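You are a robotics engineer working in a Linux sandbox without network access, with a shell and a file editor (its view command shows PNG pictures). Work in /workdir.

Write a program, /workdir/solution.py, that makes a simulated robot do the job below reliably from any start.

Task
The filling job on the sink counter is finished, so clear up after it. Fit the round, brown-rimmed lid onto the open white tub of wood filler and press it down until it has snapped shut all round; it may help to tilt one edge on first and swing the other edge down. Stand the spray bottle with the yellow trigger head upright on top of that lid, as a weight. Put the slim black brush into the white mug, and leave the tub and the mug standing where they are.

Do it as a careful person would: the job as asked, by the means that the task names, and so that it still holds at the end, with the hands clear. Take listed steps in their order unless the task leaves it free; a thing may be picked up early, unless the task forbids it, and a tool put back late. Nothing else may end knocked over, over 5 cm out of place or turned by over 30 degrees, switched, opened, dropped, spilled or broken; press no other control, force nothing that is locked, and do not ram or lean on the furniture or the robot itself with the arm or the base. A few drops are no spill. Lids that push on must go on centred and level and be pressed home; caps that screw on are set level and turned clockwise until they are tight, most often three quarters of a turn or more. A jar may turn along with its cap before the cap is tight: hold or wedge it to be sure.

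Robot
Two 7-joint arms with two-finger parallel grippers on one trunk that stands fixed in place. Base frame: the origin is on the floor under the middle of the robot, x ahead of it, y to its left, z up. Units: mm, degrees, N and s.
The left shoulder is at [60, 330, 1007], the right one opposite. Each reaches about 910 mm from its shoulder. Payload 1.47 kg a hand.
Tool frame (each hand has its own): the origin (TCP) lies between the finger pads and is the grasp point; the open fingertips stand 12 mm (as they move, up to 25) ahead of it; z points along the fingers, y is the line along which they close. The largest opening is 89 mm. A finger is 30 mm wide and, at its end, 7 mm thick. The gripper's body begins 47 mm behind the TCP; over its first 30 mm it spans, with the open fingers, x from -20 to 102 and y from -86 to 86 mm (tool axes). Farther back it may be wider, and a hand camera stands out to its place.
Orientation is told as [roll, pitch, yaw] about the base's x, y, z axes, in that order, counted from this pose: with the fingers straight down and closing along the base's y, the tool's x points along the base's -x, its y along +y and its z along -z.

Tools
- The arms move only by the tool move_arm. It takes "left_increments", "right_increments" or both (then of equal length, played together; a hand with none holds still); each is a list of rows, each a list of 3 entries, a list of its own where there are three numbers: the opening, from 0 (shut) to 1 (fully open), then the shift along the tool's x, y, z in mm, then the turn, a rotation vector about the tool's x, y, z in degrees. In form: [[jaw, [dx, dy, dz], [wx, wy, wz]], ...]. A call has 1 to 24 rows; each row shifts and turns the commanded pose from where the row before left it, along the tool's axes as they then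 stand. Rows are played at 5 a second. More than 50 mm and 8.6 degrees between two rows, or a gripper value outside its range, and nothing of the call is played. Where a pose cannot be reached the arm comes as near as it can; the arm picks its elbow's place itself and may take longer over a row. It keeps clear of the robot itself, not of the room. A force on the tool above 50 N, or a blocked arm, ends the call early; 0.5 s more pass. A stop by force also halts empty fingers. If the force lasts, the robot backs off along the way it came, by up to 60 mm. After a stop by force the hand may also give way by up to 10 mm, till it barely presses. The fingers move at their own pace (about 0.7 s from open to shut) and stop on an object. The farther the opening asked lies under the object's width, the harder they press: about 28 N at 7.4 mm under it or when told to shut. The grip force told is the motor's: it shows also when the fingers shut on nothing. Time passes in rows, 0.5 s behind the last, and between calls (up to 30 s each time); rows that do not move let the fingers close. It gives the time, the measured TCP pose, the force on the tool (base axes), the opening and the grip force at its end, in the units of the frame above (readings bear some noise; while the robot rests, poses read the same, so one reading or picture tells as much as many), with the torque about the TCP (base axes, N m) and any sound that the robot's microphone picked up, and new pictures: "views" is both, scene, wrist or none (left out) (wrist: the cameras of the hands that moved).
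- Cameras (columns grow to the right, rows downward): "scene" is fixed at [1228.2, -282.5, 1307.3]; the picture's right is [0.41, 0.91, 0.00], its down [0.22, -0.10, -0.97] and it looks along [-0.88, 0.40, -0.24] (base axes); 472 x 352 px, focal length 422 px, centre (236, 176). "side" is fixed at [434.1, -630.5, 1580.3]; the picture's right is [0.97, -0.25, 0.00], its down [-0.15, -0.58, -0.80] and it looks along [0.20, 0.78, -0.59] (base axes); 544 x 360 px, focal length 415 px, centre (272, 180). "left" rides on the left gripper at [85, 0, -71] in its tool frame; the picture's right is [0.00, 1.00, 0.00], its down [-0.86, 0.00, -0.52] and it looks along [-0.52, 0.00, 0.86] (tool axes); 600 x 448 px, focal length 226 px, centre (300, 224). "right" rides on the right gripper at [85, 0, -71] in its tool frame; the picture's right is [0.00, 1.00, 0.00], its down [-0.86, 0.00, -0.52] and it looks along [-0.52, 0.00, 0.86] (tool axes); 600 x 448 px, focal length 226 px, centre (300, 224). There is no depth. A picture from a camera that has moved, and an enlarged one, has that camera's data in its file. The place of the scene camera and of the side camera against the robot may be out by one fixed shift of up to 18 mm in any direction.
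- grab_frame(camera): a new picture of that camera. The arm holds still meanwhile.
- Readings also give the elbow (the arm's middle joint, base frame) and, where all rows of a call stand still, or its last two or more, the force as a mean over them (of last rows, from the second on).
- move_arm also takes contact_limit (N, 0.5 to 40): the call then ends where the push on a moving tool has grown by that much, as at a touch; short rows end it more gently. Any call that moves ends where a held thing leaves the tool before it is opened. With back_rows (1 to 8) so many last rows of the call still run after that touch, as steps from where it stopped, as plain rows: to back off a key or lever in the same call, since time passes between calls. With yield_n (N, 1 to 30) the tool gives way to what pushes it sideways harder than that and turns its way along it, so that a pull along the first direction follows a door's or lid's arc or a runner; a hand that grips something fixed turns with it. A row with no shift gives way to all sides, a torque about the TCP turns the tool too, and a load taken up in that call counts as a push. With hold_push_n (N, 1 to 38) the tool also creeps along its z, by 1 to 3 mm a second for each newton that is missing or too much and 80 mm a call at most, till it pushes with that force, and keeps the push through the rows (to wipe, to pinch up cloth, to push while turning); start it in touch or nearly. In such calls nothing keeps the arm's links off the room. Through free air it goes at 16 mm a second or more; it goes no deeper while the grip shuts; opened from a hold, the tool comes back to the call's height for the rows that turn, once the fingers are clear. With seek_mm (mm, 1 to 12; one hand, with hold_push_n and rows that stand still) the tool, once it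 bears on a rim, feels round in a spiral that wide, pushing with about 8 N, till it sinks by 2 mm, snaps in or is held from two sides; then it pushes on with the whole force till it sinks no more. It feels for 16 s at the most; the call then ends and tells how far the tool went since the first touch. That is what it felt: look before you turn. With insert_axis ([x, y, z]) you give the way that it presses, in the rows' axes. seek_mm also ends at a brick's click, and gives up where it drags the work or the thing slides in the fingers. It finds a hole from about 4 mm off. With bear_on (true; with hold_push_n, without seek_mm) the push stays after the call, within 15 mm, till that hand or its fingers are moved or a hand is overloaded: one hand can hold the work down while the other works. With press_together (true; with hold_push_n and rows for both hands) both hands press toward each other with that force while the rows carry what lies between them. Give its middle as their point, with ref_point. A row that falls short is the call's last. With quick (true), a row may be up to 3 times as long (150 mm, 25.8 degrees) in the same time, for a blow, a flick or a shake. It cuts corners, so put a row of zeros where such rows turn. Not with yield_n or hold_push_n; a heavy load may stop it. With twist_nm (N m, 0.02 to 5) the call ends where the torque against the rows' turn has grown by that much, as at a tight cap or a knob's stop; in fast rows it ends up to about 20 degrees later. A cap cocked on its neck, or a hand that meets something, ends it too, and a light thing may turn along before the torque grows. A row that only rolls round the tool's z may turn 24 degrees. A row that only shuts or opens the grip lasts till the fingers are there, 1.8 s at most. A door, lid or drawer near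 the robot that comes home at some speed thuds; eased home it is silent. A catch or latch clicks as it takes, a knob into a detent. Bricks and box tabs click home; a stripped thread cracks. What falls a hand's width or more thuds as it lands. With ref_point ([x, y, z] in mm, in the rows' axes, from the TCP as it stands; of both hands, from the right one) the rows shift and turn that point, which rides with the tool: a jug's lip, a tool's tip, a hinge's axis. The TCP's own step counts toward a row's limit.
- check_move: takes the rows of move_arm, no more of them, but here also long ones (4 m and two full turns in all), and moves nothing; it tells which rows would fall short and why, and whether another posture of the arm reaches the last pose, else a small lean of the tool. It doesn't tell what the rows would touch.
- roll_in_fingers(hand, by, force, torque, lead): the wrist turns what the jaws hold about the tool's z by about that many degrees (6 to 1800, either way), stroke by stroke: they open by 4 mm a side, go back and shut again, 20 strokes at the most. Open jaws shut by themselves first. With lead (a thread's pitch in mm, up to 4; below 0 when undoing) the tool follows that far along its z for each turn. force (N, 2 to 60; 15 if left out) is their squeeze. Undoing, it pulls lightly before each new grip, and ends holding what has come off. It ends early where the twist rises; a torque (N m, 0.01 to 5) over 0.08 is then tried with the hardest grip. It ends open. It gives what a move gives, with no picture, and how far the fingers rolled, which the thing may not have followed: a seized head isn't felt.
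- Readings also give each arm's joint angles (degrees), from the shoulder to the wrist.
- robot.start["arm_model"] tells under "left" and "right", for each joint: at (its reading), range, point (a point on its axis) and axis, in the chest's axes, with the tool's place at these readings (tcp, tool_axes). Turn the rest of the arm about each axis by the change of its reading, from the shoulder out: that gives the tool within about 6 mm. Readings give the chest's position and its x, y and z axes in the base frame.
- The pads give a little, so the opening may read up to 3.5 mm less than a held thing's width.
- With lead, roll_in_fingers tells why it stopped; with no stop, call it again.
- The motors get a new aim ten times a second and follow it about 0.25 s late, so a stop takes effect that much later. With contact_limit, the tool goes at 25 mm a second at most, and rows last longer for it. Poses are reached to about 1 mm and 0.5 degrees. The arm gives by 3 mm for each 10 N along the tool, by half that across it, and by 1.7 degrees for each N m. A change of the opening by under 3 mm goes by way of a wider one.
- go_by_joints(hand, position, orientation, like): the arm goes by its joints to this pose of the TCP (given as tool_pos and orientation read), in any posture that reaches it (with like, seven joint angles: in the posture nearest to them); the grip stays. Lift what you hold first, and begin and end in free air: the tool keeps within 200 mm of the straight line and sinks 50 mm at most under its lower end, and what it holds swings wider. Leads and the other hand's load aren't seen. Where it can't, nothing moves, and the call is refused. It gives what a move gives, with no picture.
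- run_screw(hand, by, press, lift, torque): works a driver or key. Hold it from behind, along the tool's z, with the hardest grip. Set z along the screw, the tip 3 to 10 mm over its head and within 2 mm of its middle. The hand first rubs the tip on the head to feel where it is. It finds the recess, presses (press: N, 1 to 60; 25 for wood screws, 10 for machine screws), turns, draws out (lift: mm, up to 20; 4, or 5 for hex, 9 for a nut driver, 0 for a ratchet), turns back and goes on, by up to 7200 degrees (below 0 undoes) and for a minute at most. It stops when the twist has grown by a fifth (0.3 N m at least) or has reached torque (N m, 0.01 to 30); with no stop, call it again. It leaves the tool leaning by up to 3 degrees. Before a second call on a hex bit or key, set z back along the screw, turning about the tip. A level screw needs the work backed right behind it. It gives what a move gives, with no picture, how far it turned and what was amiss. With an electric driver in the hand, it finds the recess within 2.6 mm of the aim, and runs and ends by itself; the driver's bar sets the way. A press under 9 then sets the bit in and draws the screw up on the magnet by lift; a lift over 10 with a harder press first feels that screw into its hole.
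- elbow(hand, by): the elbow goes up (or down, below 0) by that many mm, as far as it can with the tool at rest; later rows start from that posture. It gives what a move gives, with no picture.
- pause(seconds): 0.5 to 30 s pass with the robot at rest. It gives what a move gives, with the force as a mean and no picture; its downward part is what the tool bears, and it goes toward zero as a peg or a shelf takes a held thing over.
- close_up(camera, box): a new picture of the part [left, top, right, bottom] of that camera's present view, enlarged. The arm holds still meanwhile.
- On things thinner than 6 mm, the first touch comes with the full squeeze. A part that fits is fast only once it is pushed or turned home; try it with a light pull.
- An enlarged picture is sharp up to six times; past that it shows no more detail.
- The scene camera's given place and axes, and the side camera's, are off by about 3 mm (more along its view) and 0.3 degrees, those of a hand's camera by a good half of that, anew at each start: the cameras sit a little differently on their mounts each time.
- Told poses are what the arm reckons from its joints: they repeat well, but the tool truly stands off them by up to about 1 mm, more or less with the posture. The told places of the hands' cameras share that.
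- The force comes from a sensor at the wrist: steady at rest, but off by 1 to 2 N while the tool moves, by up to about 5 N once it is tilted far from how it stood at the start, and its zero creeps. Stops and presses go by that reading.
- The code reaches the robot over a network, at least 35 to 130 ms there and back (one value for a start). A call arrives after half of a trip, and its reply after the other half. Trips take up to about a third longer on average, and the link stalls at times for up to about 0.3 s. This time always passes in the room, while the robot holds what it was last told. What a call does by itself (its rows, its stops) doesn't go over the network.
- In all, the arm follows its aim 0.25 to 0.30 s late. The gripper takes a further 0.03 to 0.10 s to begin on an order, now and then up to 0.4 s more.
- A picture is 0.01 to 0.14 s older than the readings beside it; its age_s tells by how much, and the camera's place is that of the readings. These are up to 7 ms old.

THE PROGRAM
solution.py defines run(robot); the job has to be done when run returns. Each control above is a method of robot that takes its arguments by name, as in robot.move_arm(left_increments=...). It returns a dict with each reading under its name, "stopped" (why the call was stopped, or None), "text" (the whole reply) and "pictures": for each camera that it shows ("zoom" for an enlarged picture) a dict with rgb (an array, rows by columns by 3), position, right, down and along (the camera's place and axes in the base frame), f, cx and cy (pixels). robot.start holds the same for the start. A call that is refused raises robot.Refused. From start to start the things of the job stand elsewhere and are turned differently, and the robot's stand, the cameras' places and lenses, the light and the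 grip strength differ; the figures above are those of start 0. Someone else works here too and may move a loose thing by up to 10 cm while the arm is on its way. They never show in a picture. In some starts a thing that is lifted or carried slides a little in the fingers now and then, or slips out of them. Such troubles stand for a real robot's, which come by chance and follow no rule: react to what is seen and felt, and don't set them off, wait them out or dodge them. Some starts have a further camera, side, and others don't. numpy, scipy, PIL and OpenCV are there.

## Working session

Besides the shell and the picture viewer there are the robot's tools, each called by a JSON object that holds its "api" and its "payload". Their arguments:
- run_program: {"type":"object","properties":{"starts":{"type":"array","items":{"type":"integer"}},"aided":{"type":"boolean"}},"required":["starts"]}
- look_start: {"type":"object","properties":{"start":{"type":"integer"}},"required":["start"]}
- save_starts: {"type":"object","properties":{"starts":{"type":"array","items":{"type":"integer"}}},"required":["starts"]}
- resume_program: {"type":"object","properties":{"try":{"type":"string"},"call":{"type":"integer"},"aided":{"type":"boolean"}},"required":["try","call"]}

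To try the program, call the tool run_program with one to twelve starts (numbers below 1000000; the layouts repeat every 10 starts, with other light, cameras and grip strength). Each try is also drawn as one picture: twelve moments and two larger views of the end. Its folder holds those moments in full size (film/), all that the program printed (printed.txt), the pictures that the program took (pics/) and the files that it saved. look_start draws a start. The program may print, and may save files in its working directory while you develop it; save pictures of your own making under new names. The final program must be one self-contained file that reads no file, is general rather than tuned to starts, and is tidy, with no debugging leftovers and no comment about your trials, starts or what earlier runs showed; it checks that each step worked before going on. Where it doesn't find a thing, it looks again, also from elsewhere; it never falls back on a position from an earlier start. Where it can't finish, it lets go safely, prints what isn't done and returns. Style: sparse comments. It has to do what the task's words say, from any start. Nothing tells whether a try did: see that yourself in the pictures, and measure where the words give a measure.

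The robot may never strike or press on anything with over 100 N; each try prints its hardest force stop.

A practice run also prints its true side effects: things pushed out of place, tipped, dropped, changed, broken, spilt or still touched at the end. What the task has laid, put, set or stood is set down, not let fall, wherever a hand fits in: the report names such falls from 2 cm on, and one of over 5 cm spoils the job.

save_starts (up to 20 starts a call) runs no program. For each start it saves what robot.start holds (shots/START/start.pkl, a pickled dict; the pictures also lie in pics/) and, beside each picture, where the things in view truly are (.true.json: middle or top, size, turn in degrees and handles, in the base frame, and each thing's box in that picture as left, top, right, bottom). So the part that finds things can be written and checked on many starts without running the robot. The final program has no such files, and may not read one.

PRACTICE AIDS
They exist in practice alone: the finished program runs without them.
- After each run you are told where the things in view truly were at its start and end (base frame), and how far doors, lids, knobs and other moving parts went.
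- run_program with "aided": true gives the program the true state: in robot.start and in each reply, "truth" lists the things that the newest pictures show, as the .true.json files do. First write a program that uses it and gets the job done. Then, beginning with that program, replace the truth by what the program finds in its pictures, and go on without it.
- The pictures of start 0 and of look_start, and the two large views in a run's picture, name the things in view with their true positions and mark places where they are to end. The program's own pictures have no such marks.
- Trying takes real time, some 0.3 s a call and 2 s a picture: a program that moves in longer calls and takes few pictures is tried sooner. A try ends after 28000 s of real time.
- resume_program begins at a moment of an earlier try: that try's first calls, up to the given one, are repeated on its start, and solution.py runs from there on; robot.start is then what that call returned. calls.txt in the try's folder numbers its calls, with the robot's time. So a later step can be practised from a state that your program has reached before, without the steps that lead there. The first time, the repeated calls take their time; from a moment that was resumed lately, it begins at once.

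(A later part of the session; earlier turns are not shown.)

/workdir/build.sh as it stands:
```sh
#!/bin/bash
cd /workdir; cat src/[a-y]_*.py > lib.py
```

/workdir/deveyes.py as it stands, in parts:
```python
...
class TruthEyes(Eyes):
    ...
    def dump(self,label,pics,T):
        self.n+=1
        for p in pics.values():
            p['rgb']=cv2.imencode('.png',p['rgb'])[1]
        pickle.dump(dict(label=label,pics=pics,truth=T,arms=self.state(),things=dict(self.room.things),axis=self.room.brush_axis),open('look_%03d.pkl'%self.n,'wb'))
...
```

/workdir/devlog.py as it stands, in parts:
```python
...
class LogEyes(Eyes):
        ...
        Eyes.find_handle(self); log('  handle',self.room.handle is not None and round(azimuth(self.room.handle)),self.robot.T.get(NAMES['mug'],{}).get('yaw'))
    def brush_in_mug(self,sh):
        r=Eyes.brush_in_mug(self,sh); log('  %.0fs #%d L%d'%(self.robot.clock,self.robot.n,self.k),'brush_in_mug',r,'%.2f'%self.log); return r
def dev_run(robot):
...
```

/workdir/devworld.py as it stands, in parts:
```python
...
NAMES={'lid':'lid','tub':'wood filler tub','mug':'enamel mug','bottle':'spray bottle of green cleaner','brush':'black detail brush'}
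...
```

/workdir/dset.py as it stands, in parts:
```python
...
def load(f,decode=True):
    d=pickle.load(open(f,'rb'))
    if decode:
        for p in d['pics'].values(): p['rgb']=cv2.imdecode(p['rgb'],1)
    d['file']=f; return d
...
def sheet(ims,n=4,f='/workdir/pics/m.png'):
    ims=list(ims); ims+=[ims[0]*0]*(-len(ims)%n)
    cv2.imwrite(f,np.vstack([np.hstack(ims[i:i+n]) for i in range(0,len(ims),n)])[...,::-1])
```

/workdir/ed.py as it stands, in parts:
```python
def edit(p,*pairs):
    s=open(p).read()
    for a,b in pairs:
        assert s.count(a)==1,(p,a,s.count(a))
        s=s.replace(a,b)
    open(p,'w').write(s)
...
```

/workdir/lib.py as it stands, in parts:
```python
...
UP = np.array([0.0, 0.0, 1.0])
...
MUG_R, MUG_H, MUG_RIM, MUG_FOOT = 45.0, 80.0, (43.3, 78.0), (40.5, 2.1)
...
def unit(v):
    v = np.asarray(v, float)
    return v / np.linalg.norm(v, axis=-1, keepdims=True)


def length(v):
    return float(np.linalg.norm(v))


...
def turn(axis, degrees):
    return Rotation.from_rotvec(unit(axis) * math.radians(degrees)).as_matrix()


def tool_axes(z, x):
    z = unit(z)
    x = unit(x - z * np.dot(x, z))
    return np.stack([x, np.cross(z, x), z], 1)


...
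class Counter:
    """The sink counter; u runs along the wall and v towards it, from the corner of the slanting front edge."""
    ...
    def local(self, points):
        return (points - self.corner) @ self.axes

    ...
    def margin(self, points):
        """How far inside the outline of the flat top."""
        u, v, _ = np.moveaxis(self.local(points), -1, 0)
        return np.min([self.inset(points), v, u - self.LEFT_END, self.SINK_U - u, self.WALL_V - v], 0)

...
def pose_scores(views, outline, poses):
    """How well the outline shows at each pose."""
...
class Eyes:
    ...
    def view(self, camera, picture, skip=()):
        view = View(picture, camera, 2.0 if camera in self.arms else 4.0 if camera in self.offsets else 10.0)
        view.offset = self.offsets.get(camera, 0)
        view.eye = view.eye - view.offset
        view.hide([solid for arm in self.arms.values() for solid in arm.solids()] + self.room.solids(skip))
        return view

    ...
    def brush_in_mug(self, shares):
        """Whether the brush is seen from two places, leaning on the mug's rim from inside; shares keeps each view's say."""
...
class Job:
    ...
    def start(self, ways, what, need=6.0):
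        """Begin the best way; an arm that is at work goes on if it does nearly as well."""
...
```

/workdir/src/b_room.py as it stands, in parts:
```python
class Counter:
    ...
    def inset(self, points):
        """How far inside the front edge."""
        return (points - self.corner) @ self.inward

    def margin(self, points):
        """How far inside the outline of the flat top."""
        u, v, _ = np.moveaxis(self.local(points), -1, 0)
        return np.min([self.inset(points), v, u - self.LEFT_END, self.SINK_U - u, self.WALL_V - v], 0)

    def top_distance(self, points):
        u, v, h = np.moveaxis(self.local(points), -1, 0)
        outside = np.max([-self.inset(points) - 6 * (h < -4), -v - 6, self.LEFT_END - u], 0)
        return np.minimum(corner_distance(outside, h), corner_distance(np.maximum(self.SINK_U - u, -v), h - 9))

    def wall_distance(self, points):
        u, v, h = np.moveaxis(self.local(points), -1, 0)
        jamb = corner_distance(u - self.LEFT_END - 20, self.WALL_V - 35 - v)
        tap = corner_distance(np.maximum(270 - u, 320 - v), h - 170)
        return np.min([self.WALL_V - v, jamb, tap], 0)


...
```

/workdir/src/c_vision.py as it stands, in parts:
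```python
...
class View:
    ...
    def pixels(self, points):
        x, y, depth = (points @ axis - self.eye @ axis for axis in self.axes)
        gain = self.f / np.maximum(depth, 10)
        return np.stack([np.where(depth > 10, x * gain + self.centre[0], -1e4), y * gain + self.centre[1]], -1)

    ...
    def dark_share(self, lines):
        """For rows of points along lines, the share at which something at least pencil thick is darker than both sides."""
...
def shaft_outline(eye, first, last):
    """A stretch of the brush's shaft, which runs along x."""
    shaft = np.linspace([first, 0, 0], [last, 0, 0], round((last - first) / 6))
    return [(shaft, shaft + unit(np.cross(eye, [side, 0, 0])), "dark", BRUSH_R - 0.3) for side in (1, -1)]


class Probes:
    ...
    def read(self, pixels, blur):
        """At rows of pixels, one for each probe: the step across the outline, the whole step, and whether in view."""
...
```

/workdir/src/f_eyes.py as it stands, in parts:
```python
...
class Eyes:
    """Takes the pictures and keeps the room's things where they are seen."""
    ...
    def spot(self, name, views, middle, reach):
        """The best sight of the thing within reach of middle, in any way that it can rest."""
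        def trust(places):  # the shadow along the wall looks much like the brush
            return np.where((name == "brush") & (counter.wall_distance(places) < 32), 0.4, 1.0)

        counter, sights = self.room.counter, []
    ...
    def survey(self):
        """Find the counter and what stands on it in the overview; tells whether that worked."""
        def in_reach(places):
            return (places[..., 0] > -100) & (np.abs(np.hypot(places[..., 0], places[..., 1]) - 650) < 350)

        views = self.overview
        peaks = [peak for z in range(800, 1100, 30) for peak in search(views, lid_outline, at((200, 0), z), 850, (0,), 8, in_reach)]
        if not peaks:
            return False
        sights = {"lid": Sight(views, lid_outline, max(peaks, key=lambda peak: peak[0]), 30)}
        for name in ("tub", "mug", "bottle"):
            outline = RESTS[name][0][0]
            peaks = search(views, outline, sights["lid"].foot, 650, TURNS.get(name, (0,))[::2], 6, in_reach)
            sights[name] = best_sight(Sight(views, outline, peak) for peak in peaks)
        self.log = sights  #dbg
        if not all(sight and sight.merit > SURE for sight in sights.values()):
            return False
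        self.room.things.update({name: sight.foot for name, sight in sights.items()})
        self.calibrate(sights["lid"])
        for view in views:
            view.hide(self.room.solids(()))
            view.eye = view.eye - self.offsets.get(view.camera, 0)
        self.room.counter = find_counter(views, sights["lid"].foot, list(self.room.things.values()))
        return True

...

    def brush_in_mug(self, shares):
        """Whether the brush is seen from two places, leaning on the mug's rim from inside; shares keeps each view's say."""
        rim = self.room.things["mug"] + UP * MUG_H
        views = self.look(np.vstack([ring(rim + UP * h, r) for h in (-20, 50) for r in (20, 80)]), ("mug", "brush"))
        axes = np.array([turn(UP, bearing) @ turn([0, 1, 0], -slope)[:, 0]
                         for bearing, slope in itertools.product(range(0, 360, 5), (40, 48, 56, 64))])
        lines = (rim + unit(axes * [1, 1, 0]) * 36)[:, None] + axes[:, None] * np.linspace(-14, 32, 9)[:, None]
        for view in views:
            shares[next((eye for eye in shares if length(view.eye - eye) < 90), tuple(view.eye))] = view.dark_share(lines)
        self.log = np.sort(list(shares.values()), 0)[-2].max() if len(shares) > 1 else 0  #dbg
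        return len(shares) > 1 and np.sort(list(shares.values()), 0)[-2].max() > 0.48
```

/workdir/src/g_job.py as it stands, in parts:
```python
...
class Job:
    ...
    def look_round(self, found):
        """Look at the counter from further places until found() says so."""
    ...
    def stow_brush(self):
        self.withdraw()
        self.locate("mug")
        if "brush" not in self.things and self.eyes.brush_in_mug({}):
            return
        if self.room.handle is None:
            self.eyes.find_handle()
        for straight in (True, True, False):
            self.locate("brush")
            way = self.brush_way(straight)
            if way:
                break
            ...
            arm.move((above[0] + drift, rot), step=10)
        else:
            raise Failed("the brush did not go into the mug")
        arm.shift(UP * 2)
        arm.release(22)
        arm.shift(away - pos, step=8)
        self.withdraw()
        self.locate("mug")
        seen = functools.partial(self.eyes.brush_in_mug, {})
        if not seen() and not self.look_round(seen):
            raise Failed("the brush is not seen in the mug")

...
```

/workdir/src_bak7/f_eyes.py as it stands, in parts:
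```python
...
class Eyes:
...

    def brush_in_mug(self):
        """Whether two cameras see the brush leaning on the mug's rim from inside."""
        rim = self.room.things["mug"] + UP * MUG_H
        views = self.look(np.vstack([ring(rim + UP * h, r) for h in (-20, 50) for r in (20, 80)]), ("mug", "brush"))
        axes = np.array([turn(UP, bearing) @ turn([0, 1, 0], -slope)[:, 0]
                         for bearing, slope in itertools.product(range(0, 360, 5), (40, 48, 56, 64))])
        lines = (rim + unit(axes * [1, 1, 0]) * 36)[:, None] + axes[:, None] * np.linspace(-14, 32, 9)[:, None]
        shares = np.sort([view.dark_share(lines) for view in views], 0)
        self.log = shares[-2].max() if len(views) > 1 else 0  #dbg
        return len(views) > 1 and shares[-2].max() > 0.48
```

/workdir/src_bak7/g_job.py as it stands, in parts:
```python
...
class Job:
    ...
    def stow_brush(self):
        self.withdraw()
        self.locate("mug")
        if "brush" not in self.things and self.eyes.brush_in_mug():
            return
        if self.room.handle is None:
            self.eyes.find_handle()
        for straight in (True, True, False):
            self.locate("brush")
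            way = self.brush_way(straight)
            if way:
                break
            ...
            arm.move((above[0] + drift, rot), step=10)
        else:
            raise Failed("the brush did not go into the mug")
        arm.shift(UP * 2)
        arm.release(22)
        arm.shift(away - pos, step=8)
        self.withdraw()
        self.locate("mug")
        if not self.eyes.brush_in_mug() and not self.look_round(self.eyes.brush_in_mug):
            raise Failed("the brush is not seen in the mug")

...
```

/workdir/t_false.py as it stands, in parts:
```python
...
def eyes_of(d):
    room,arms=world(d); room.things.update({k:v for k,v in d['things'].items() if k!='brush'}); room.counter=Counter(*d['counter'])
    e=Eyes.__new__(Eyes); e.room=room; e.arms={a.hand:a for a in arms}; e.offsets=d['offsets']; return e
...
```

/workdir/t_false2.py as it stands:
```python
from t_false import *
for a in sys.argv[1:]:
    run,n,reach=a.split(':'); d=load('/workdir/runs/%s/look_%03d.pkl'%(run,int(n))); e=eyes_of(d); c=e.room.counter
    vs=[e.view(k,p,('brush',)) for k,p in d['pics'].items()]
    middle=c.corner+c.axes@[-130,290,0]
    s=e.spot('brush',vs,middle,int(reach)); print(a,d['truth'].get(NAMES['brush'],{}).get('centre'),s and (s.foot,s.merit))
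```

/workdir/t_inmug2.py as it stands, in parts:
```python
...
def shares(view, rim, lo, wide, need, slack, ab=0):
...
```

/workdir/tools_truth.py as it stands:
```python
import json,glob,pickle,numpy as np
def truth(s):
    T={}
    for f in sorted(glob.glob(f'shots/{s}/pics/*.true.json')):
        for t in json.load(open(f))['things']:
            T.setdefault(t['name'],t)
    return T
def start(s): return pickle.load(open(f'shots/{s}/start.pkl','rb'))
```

View /workdir/pics/m.png

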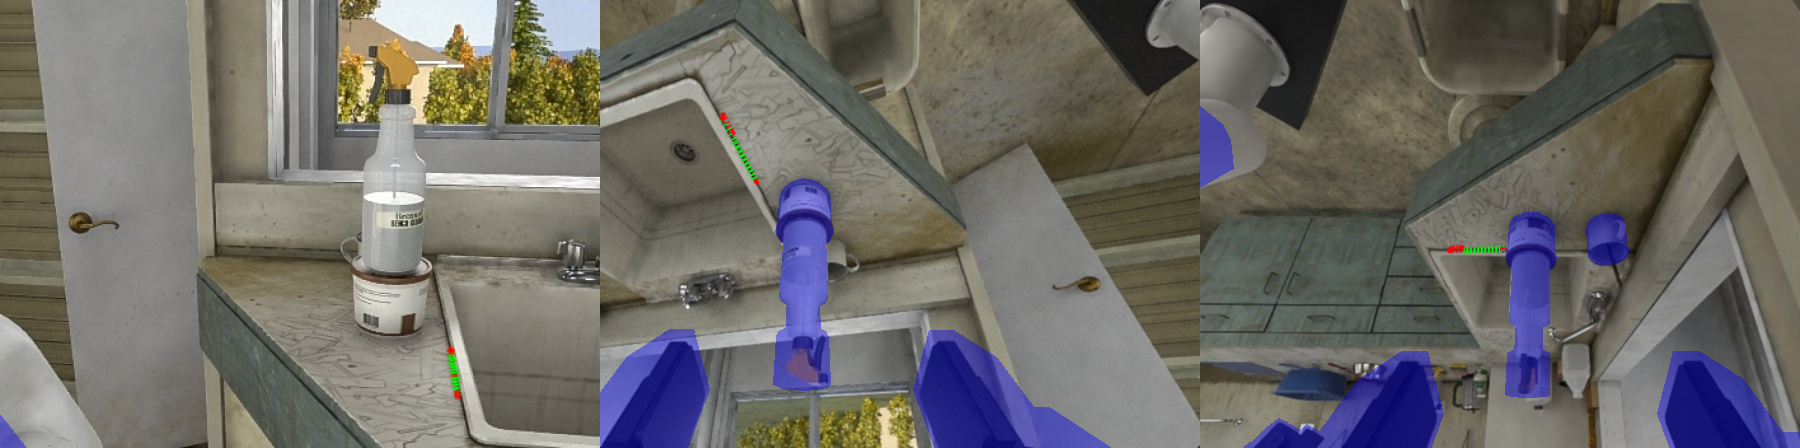

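```bash
cd /workdir; cat > t_inmug4.py <<'P'
from t_false import *
out=[]
for r in sorted(glob.glob('/workdir/runs/0[3-6]*')):
    if not os.path.exists(r+'/start.pkl') or not os.path.exists(r+'/log.txt'): continue
    L=open(r+'/log.txt').read()
    ns=[int(m[1]) for m in re.finditer(r'L(\d+) brush_in_mug',L)][:3]
    ms=[int(m[1]) for m in re.finditer(r'L(\d+) mug 16',L)]
    for n in ns+ms[1:4]:
        try: d=load(r+'/look_%03d.pkl'%n,False)
        except: continue
        if any(a['load'] or a['pos'][2]<1250 for a in d['arms'].values()) or 'counter' not in d: continue
        t=d['truth'].get(NAMES['brush'])
        if not t: continue
        out.append((r+'/look_%03d.pkl'%n, t['centre'][2]>985))
pickle.dump(out,open('/tmp/inmug_items.pkl','wb')); print(len(out),sum(i for _,i in out))
res=[]
for f,inm in out:
    d=load(f); e=eyes_of(d); e.look=lambda pts,skip:[e.view(k,p,skip) for k,p in d['pics'].items()]
    sh={}; e.brush_in_mug(sh); res.append((f,inm,dict(zip(d['pics'],[float(v.max()) for v in sh.values()])),e.log))
for inm in (False,True):
    for cam in ('scene','side','right','left'):
        v=np.array([r[2][cam] for r in res if r[1]==inm and cam in r[2]]); print(inm,cam,len(v),np.percentile(v,[5,25,50,75,90,97,100]).round(2).tolist(),(v>0.48).mean().round(2))
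    print('pair',np.sort([r[3] for r in res if r[1]==inm])[[0,1,2,3,-4,-3,-2,-1]].round(2).tolist())
pickle.dump(res,open('/tmp/inmug_res.pkl','wb'))
P
OMP_NUM_THREADS=1 python t_inmug4.py
python - <<'P'
import pickle,glob,re,numpy as np,sys
sys.path.insert(0,'/workdir')
from dset import *
seen={}
for r in sorted(glob.glob('/workdir/runs/061_*')):
    for f in sorted(glob.glob(r+'/look_00*.pkl')):
        d=load(f,False); t=d['truth'].get(NAMES['brush'])
        if t: c=Counter(*d['counter']); print(r[-7:],c.local(np.array(t['centre'])).round(),c.margin(np.array(t['centre'])).round()); break
P
```

```text
258 68
False scene 187 [0.07, 0.22, 0.32, 0.42, 0.48, 0.62, 0.67] 0.1
False side 128 [0.21, 0.56, 0.73, 1.0, 1.0, 1.0, 1.0] 0.8
False right 190 [0.11, 0.16, 0.25, 0.47, 1.0, 1.0, 1.0] 0.24
False left 190 [0.12, 0.22, 0.29, 0.43, 0.44, 0.62, 0.72] 0.08
pair [0.07999999821186066, 0.10999999940395355, 0.10999999940395355, 0.10999999940395355, 0.46000000834465027, 0.6200000047683716, 0.6600000262260437, 0.6899999976158142]
True scene 68 [0.11, 0.62, 0.96, 1.0, 1.0, 1.0, 1.0] 0.79
True side 46 [0.53, 0.93, 1.0, 1.0, 1.0, 1.0, 1.0] 1.0
True right 68 [0.48, 0.92, 1.0, 1.0, 1.0, 1.0, 1.0] 0.94
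True left 68 [0.55, 1.0, 1.0, 1.0, 1.0, 1.0, 1.0] 0.94
pair [0.10999999940395355, 0.10999999940395355, 0.10999999940395355, 0.2199999988079071, 1.0, 1.0, 1.0, 1.0]
start34 [-162.  341.    5.] 64.0
start54 [-164.  339.    4.] 61.0
start90 [-130.  406.    7.] 128.0
start91 [-164.  353.    7.] 69.0
start92 [-168.  399.    3.] 93.0
start93 [-176.  377.    5.] 74.0
start94 [-160.  338.    4.] 64.0
start95 [-187.  388.    4.] 71.0
start96 [-113.  365.    5.] 118.0
start97 [-77. 338.   1.] 132.0
start98 [-63. 336.   2.] 142.0
start99 [-149.  381.    5.] 98.0
```

```bash
cd /workdir; cat > t_inmug5.py <<'P'
from t_false import *
res=pickle.load(open('/tmp/inmug_res.pkl','rb')); idx=list(itertools.product(range(0,360,5),(40,48,56,64)))
def lines_of(rim):
    axes = np.array([turn(UP, b) @ turn([0, 1, 0], -s)[:, 0] for b,s in idx])
    return (rim + unit(axes * [1, 1, 0]) * 36)[:, None] + axes[:, None] * np.linspace(-14, 32, 9)[:, None]
ims=[]
neg=sorted([r for r in res if not r[1]],key=lambda r:-r[3])
pick=[(r,None) for r in neg[:4]]+[(r,'right') for r in neg[4:] if r[2].get('right',0)>0.9][::4][:4]
for r,cam in pick:
    d=load(r[0]); e=eyes_of(d); L=lines_of(d['things']['mug']+UP*MUG_H)
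    vs=[e.view(k,p,('mug','brush')) for k,p in d['pics'].items()]; sh=np.array([v.dark_share(L) for v in vs])
    if cam: k=sh[[v.camera for v in vs].index(cam)].argmax(); use=[[v.camera for v in vs].index(cam)]
    else: k=np.sort(sh,0)[-2].argmax(); use=np.argsort(sh[:,k])[-2:]
    print(r[0][14:],round(float(r[3]),2),d['truth'][NAMES['brush']]['centre'],d['things']['mug'].round(),idx[k])
    for u in use:
        v=vs[u]; im=v.rgb.copy()
        for p in v.pixels(L[k]): cv2.circle(im,tuple(np.int32(p)),2,(255,0,0),-1)
        im=cv2.resize(im,(400,300),interpolation=cv2.INTER_AREA); cv2.putText(im,'%s %.2f'%(v.camera,sh[u,k]),(3,14),0,.5,(255,255,0)); ims.append(im)
sheet(ims,4)
P
OMP_NUM_THREADS=1 python t_inmug5.py
```

```text
061_start54/look_043.pkl 0.69 [438.0, -374.0, 949.0] [ 560. -512.  945.] (145, 40)
061_start54/look_030.pkl 0.66 [438.0, -374.0, 949.0] [ 560. -512.  945.] (145, 40)
035_start21/look_034.pkl 0.62 [571.0, -26.0, 949.0] [712.   9. 945.] (285, 40)
045_start59/look_076.pkl 0.46 [570.0, 19.0, 949.0] [735.  -9. 945.] (265, 40)
061_start34/look_026.pkl 0.44 [438.0, -374.0, 949.0] [ 560. -510.  945.] (195, 40)
045_start105/look_033.pkl 0.32 [548.0, 50.0, 949.0] [768. -38. 945.] (190, 40)
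057_start83/look_029.pkl 0.22 [549.0, 35.0, 949.0] [739. -51. 945.] (200, 40)
053_start73/look_035.pkl 0.22 [557.0, 47.0, 949.0] [739. -50. 945.] (200, 40)
```

View /workdir/pics/m.png

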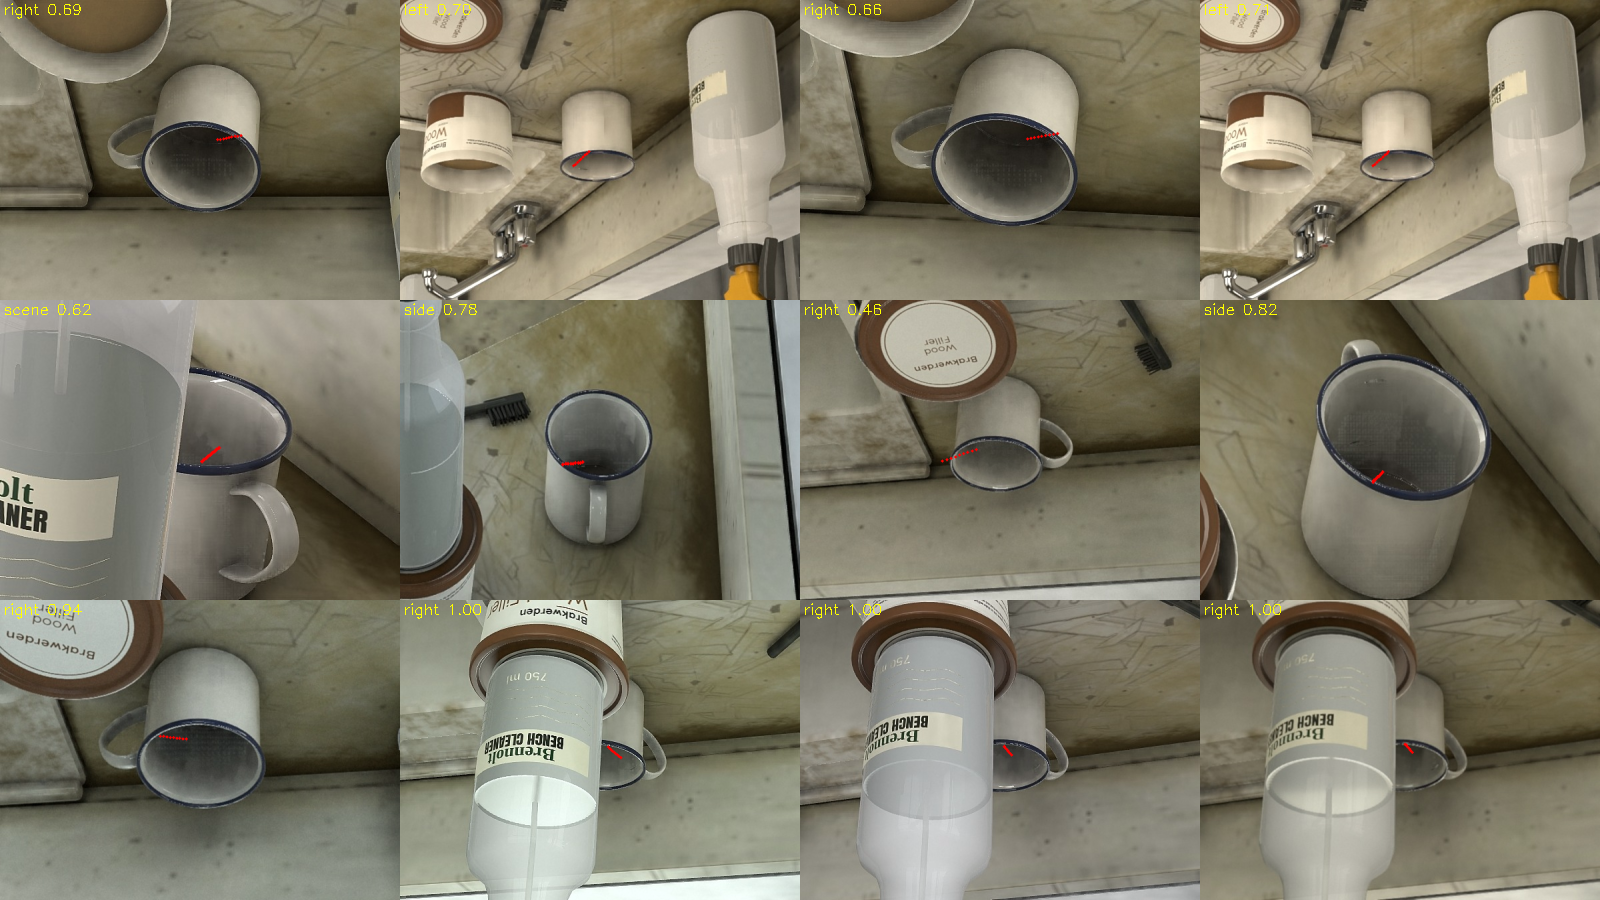

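```bash
cd /workdir; cat > t_inmug6.py <<'P'
from t_false import *
items=pickle.load(open('/tmp/inmug_items.pkl','rb'))
items+=[('/workdir/runs/061_start99/look_%03d.pkl'%n,True) for n in range(52,56)]
idx=list(itertools.product(range(0,360,5),(40,48,56,64)))
axes = np.array([turn(UP, b) @ turn([0, 1, 0], -s)[:, 0] for b,s in idx])
out=[]
for f,inm in items:
    d=load(f); e=eyes_of(d); rim=d['things']['mug']+UP*MUG_H; base=rim + unit(axes * [1, 1, 0]) * 36
    L=base[:, None] + axes[:, None] * np.linspace(-14, 32, 9)[:, None]
    rec={}
    for k,p in d['pics'].items():
        v=e.view(k,p,('mug','brush')); ds=v.dark_share(L); sin=np.linalg.norm(np.cross(axes,unit(rim-v.eye)),axis=1)
        top=np.argsort(-ds*np.clip(sin/0.7,0,1)**2)[:16]; ed=np.zeros(len(ds))
        ed[top]=pose_scores([v],lambda eye:shaft_outline(eye,-14,32),[(base[i],tool_axes(np.cross(axes[i],UP),axes[i])) for i in top])
        rec[k]=(ds,sin,ed)
    out.append((f,inm,rec))
pickle.dump(out,open('/tmp/inmug6.pkl','wb'))
P
OMP_NUM_THREADS=1 python t_inmug6.py; cat > t_inmug7.py <<'P'
import pickle,numpy as np
out=pickle.load(open('/tmp/inmug6.pkl','rb'))
V={'plain':lambda d,s,e:d,'sin.35-.65':lambda d,s,e:d*np.clip((s-.35)/.3,0,1),'sin.45-.7':lambda d,s,e:d*np.clip((s-.45)/.25,0,1),'sin.55-.8':lambda d,s,e:d*np.clip((s-.55)/.25,0,1),
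'edge':lambda d,s,e:e,'edge*sin':lambda d,s,e:(d*.5+e)*np.clip((s-.35)/.3,0,1)}
R=lambda a:np.round(np.array(a,float),2).tolist()
for n,g in V.items():
    one={False:[],True:[]}; two={False:[],True:[]}; ns=[]; ns1=[]
    for f,inm,rec in out:
        sh={k:g(*r) for k,r in rec.items()}
        one[inm].append(max(v.max() for v in sh.values())); two[inm].append(np.sort(list(sh.values()),0)[-2].max())
        if inm: ns.append(np.sort([v for k,v in sh.items() if k!='side'],0)[-2].max()); ns1.append(max(v.max() for k,v in sh.items() if k!='side'))
    print(n,'\n  one: neg',R(np.sort(one[False])[-8:]),'pos(no side)',R(np.sort(ns1)[:8]),'\n  two: neg',R(np.sort(two[False])[-5:]),'pos',R(np.sort(two[True])[:12]),'no side',R(np.sort(ns)[:20]))
P
python t_inmug7.py
```

```text
plain 
  one: neg [1.0, 1.0, 1.0, 1.0, 1.0, 1.0, 1.0, 1.0] pos(no side) [0.48, 0.51, 0.9, 0.94, 1.0, 1.0, 1.0, 1.0] 
  two: neg [0.45, 0.46, 0.62, 0.66, 0.69] pos [0.11, 0.11, 0.11, 0.11, 0.11, 0.11, 0.16, 0.22, 0.22, 0.42, 0.54, 0.64] no side [0.11, 0.11, 0.11, 0.11, 0.11, 0.11, 0.16, 0.22, 0.22, 0.35, 0.42, 0.56, 0.56, 0.64, 0.65, 0.65, 0.65, 0.65, 0.67, 0.67]
sin.35-.65 
  one: neg [0.61, 0.62, 0.64, 0.67, 0.67, 0.67, 0.67, 0.67] pos(no side) [0.48, 0.49, 0.51, 0.89, 0.9, 0.91, 0.96, 0.97] 
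  two: neg [0.36, 0.37, 0.38, 0.39, 0.45] pos [0.09, 0.11, 0.11, 0.11, 0.11, 0.11, 0.16, 0.22, 0.22, 0.23, 0.35, 0.56] no side [0.09, 0.11, 0.11, 0.11, 0.11, 0.11, 0.15, 0.16, 0.17, 0.22, 0.22, 0.22, 0.35, 0.44, 0.47, 0.56, 0.56, 0.57, 0.59, 0.64]
sin.45-.7 
  one: neg [0.61, 0.62, 0.64, 0.67, 0.67, 0.67, 0.67, 0.67] pos(no side) [0.48, 0.49, 0.51, 0.89, 0.9, 0.91, 0.96, 0.97] 
  two: neg [0.32, 0.34, 0.36, 0.37, 0.39] pos [0.05, 0.06, 0.09, 0.1, 0.11, 0.11, 0.16, 0.22, 0.22, 0.23, 0.35, 0.54] no side [0.05, 0.06, 0.09, 0.1, 0.11, 0.11, 0.15, 0.16, 0.16, 0.22, 0.22, 0.22, 0.28, 0.35, 0.35, 0.44, 0.46, 0.47, 0.5, 0.56]
sin.55-.8 
  one: neg [0.61, 0.62, 0.64, 0.67, 0.67, 0.67, 0.67, 0.67] pos(no side) [0.47, 0.48, 0.51, 0.78, 0.89, 0.9, 0.91, 0.96] 
  two: neg [0.31, 0.33, 0.33, 0.36, 0.38] pos [0.0, 0.04, 0.05, 0.07, 0.07, 0.11, 0.16, 0.22, 0.22, 0.23, 0.33, 0.35] no side [0.0, 0.04, 0.05, 0.07, 0.07, 0.11, 0.11, 0.12, 0.15, 0.16, 0.2, 0.2, 0.22, 0.22, 0.22, 0.22, 0.22, 0.22, 0.35, 0.36]
edge 
  one: neg [0.42, 0.42, 0.43, 0.43, 0.44, 0.44, 0.44, 0.5] pos(no side) [0.27, 0.29, 0.29, 0.35, 0.4, 0.43, 0.45, 0.46] 
  two: neg [0.14, 0.15, 0.17, 0.19, 0.31] pos [0.0, 0.0, 0.0, 0.0, 0.0, 0.0, 0.0, 0.0, 0.0, 0.0, 0.08, 0.22] no side [0.0, 0.0, 0.0, 0.0, 0.0, 0.0, 0.0, 0.0, 0.0, 0.0, 0.0, 0.0, 0.0, 0.0, 0.08, 0.17, 0.18, 0.25, 0.27, 0.28]
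edge*sin 
  one: neg [0.54, 0.56, 0.56, 0.57, 0.61, 0.64, 0.65, 0.65] pos(no side) [0.43, 0.5, 0.52, 0.79, 0.82, 0.91, 0.92, 0.92] 
  two: neg [0.25, 0.25, 0.27, 0.28, 0.35] pos [0.02, 0.02, 0.03, 0.03, 0.04, 0.06, 0.11, 0.11, 0.11, 0.17, 0.19, 0.43] no side [0.02, 0.02, 0.03, 0.03, 0.04, 0.06, 0.06, 0.11, 0.11, 0.11, 0.17, 0.19, 0.22, 0.24, 0.39, 0.41, 0.43, 0.43, 0.44, 0.52]
```

```bash
cd /workdir; python - <<'P'
from ed import *
edit('src/f_eyes.py',
('''    def brush_in_mug(self, shares):
        """Whether the brush is seen from two places, leaning on the mug's rim from inside; shares keeps each view's say."""''',
'''    def brush_in_mug(self):
        """Whether the brush is seen leaning on the mug's rim from inside: plainly by one camera, or fairly by two."""'''),
('''        for view in views:
            shares[next((eye for eye in shares if length(view.eye - eye) < 90), tuple(view.eye))] = view.dark_share(lines)
        self.log = np.sort(list(shares.values()), 0)[-2].max() if len(shares) > 1 else 0  #dbg
        return len(shares) > 1 and np.sort(list(shares.values()), 0)[-2].max() > 0.48''',
'''        shares = [np.zeros(len(axes))] * 2
        for view in views:
            side_on = np.linalg.norm(np.cross(axes, unit(rim - view.eye)), axis=1)
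            shares.append(view.dark_share(lines) * np.clip((side_on - 0.35) / 0.3, 0, 1))
        second, best = np.sort(shares, 0)[-2:].max(1)
        self.log = best, second  #dbg
        return best > 0.85 or second > 0.52'''),
('''        def trust(places):  # the shadow along the wall looks much like the brush
            return np.where((name == "brush") & (counter.wall_distance(places) < 32), 0.4, 1.0)
''','''        def trust(places):  # the dark seams look much like the brush
            return np.where((name == "brush") & (counter.seam_distance(places) < 28), 0.4, 1.0)
'''))
edit('src/b_room.py',('''    def top_distance(self, points):''','''    def seam_distance(self, points):
        """How far from the wall and from the sink's rim."""
        u, v, _ = np.moveaxis(self.local(points), -1, 0)
        return np.minimum(self.SINK_U - u, self.WALL_V - v)

    def top_distance(self, points):'''),
('''        return np.min([self.inset(points), v, u - self.LEFT_END, self.SINK_U - u, self.WALL_V - v], 0)''',
'''        return np.min([self.inset(points), v, u - self.LEFT_END, self.seam_distance(points)], 0)'''))
edit('src/g_job.py',
('''self.eyes.brush_in_mug({}):''','''self.eyes.brush_in_mug():'''),
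('''        seen = functools.partial(self.eyes.brush_in_mug, {})
        if not seen() and not self.look_round(seen):
''','''        if not self.eyes.brush_in_mug() and not self.look_round(self.eyes.brush_in_mug):
'''))
edit('devlog.py',('''    def brush_in_mug(self,sh):
        r=Eyes.brush_in_mug(self,sh);''','''    def brush_in_mug(self):
        r=Eyes.brush_in_mug(self);'''),("'brush_in_mug',r,'%.2f'%self.log)","'brush_in_mug',r,'%.2f %.2f'%self.log)"))
P
./build.sh; OMP_NUM_THREADS=1 python t_false2.py 061_start96:61:380 061_start99:61:380 061_start96:62:380 061_start99:62:380
cat > t_inmug8.py <<'P'
from t_false import *
out=pickle.load(open('/tmp/inmug6.pkl','rb')); ims=[]
for f,inm,rec in out:
    sh=np.sort([d*np.clip((s-.35)/.3,0,1) for k,(d,s,e) in rec.items() if k!='side'],0)[-2:].max(1)
    if inm and not (sh[1]>.85 or sh[0]>.52):
        d=load(f); print(f,sh,d['truth'][NAMES['brush']]['centre'],d['truth'][NAMES['brush']]['tilt'],d['things']['mug'])
        for c in ('scene','side','right','left'):
            ims.append(cv2.resize(d['pics'][c]['rgb'],(400,300),interpolation=cv2.INTER_AREA) if c in d['pics'] else np.zeros((300,400,3),np.uint8))
sheet(ims,4)
P
python t_inmug8.py
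```

```text
061_start96:61:380 [644.0, -64.0, 956.0] (array([640.8, -64. , 957.9]), np.float64(0.7610457678815613))
061_start99:61:380 [765.0, -10.0, 1013.0] (array([701.1, 150. , 949.3]), np.float64(0.4866841340257219))
061_start96:62:380 [644.0, -64.0, 956.0] (array([681.6, 133.1, 957.9]), np.float64(0.2938272149250699))
061_start99:62:380 [765.0, -10.0, 1013.0] (array([704.3, 152.7, 949.3]), np.float64(0.19131721598716855))
/workdir/runs/051_start56/look_132.pkl [0.2 0.5] [839.0, -54.0, 1017.0] 72 [783.3 -42.9 944.7]
/workdir/runs/051_start56/look_133.pkl [0.2 0.5] [839.0, -54.0, 1017.0] 72 [783.3 -42.9 944.7]
/workdir/runs/051_start56/look_134.pkl [0.2 0.5] [839.0, -54.0, 1017.0] 72 [783.3 -42.9 944.7]
```

View /workdir/pics/m.png

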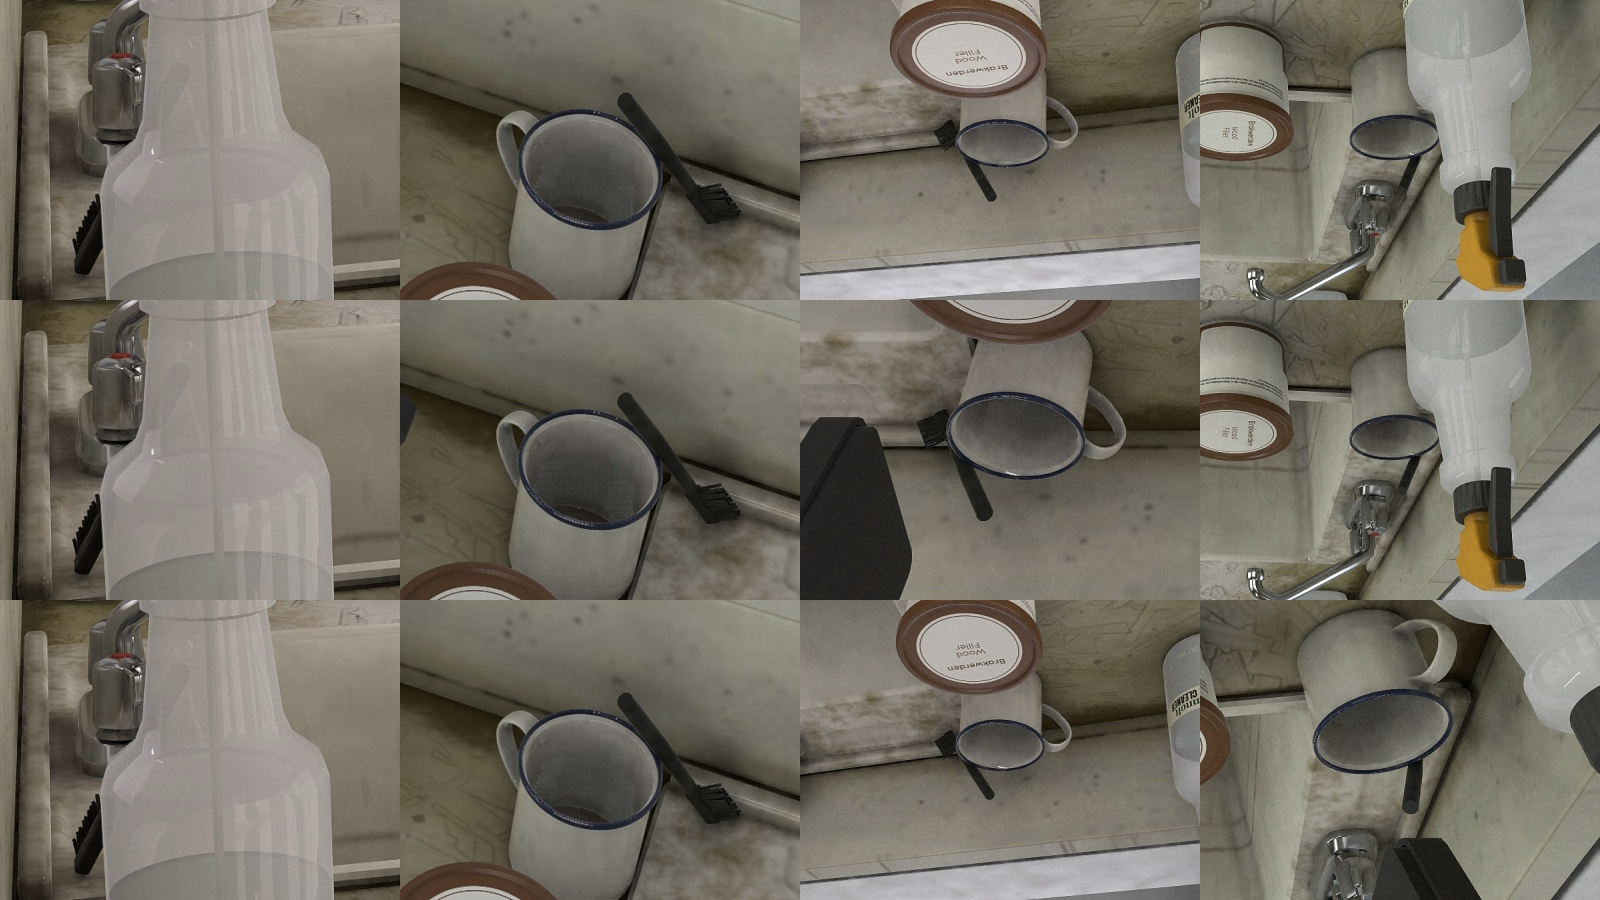

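```bash
cd /workdir; ./build.sh; cp sol_dev.py solution.py; echo 0.5 > noside.txt; cat sol_dev.py; python -c "import lib,devlog"
```

```text
import sys
sys.path.insert(0,'/workdir')
from devlog import dev_run
def run(robot):
    dev_run(robot)
```

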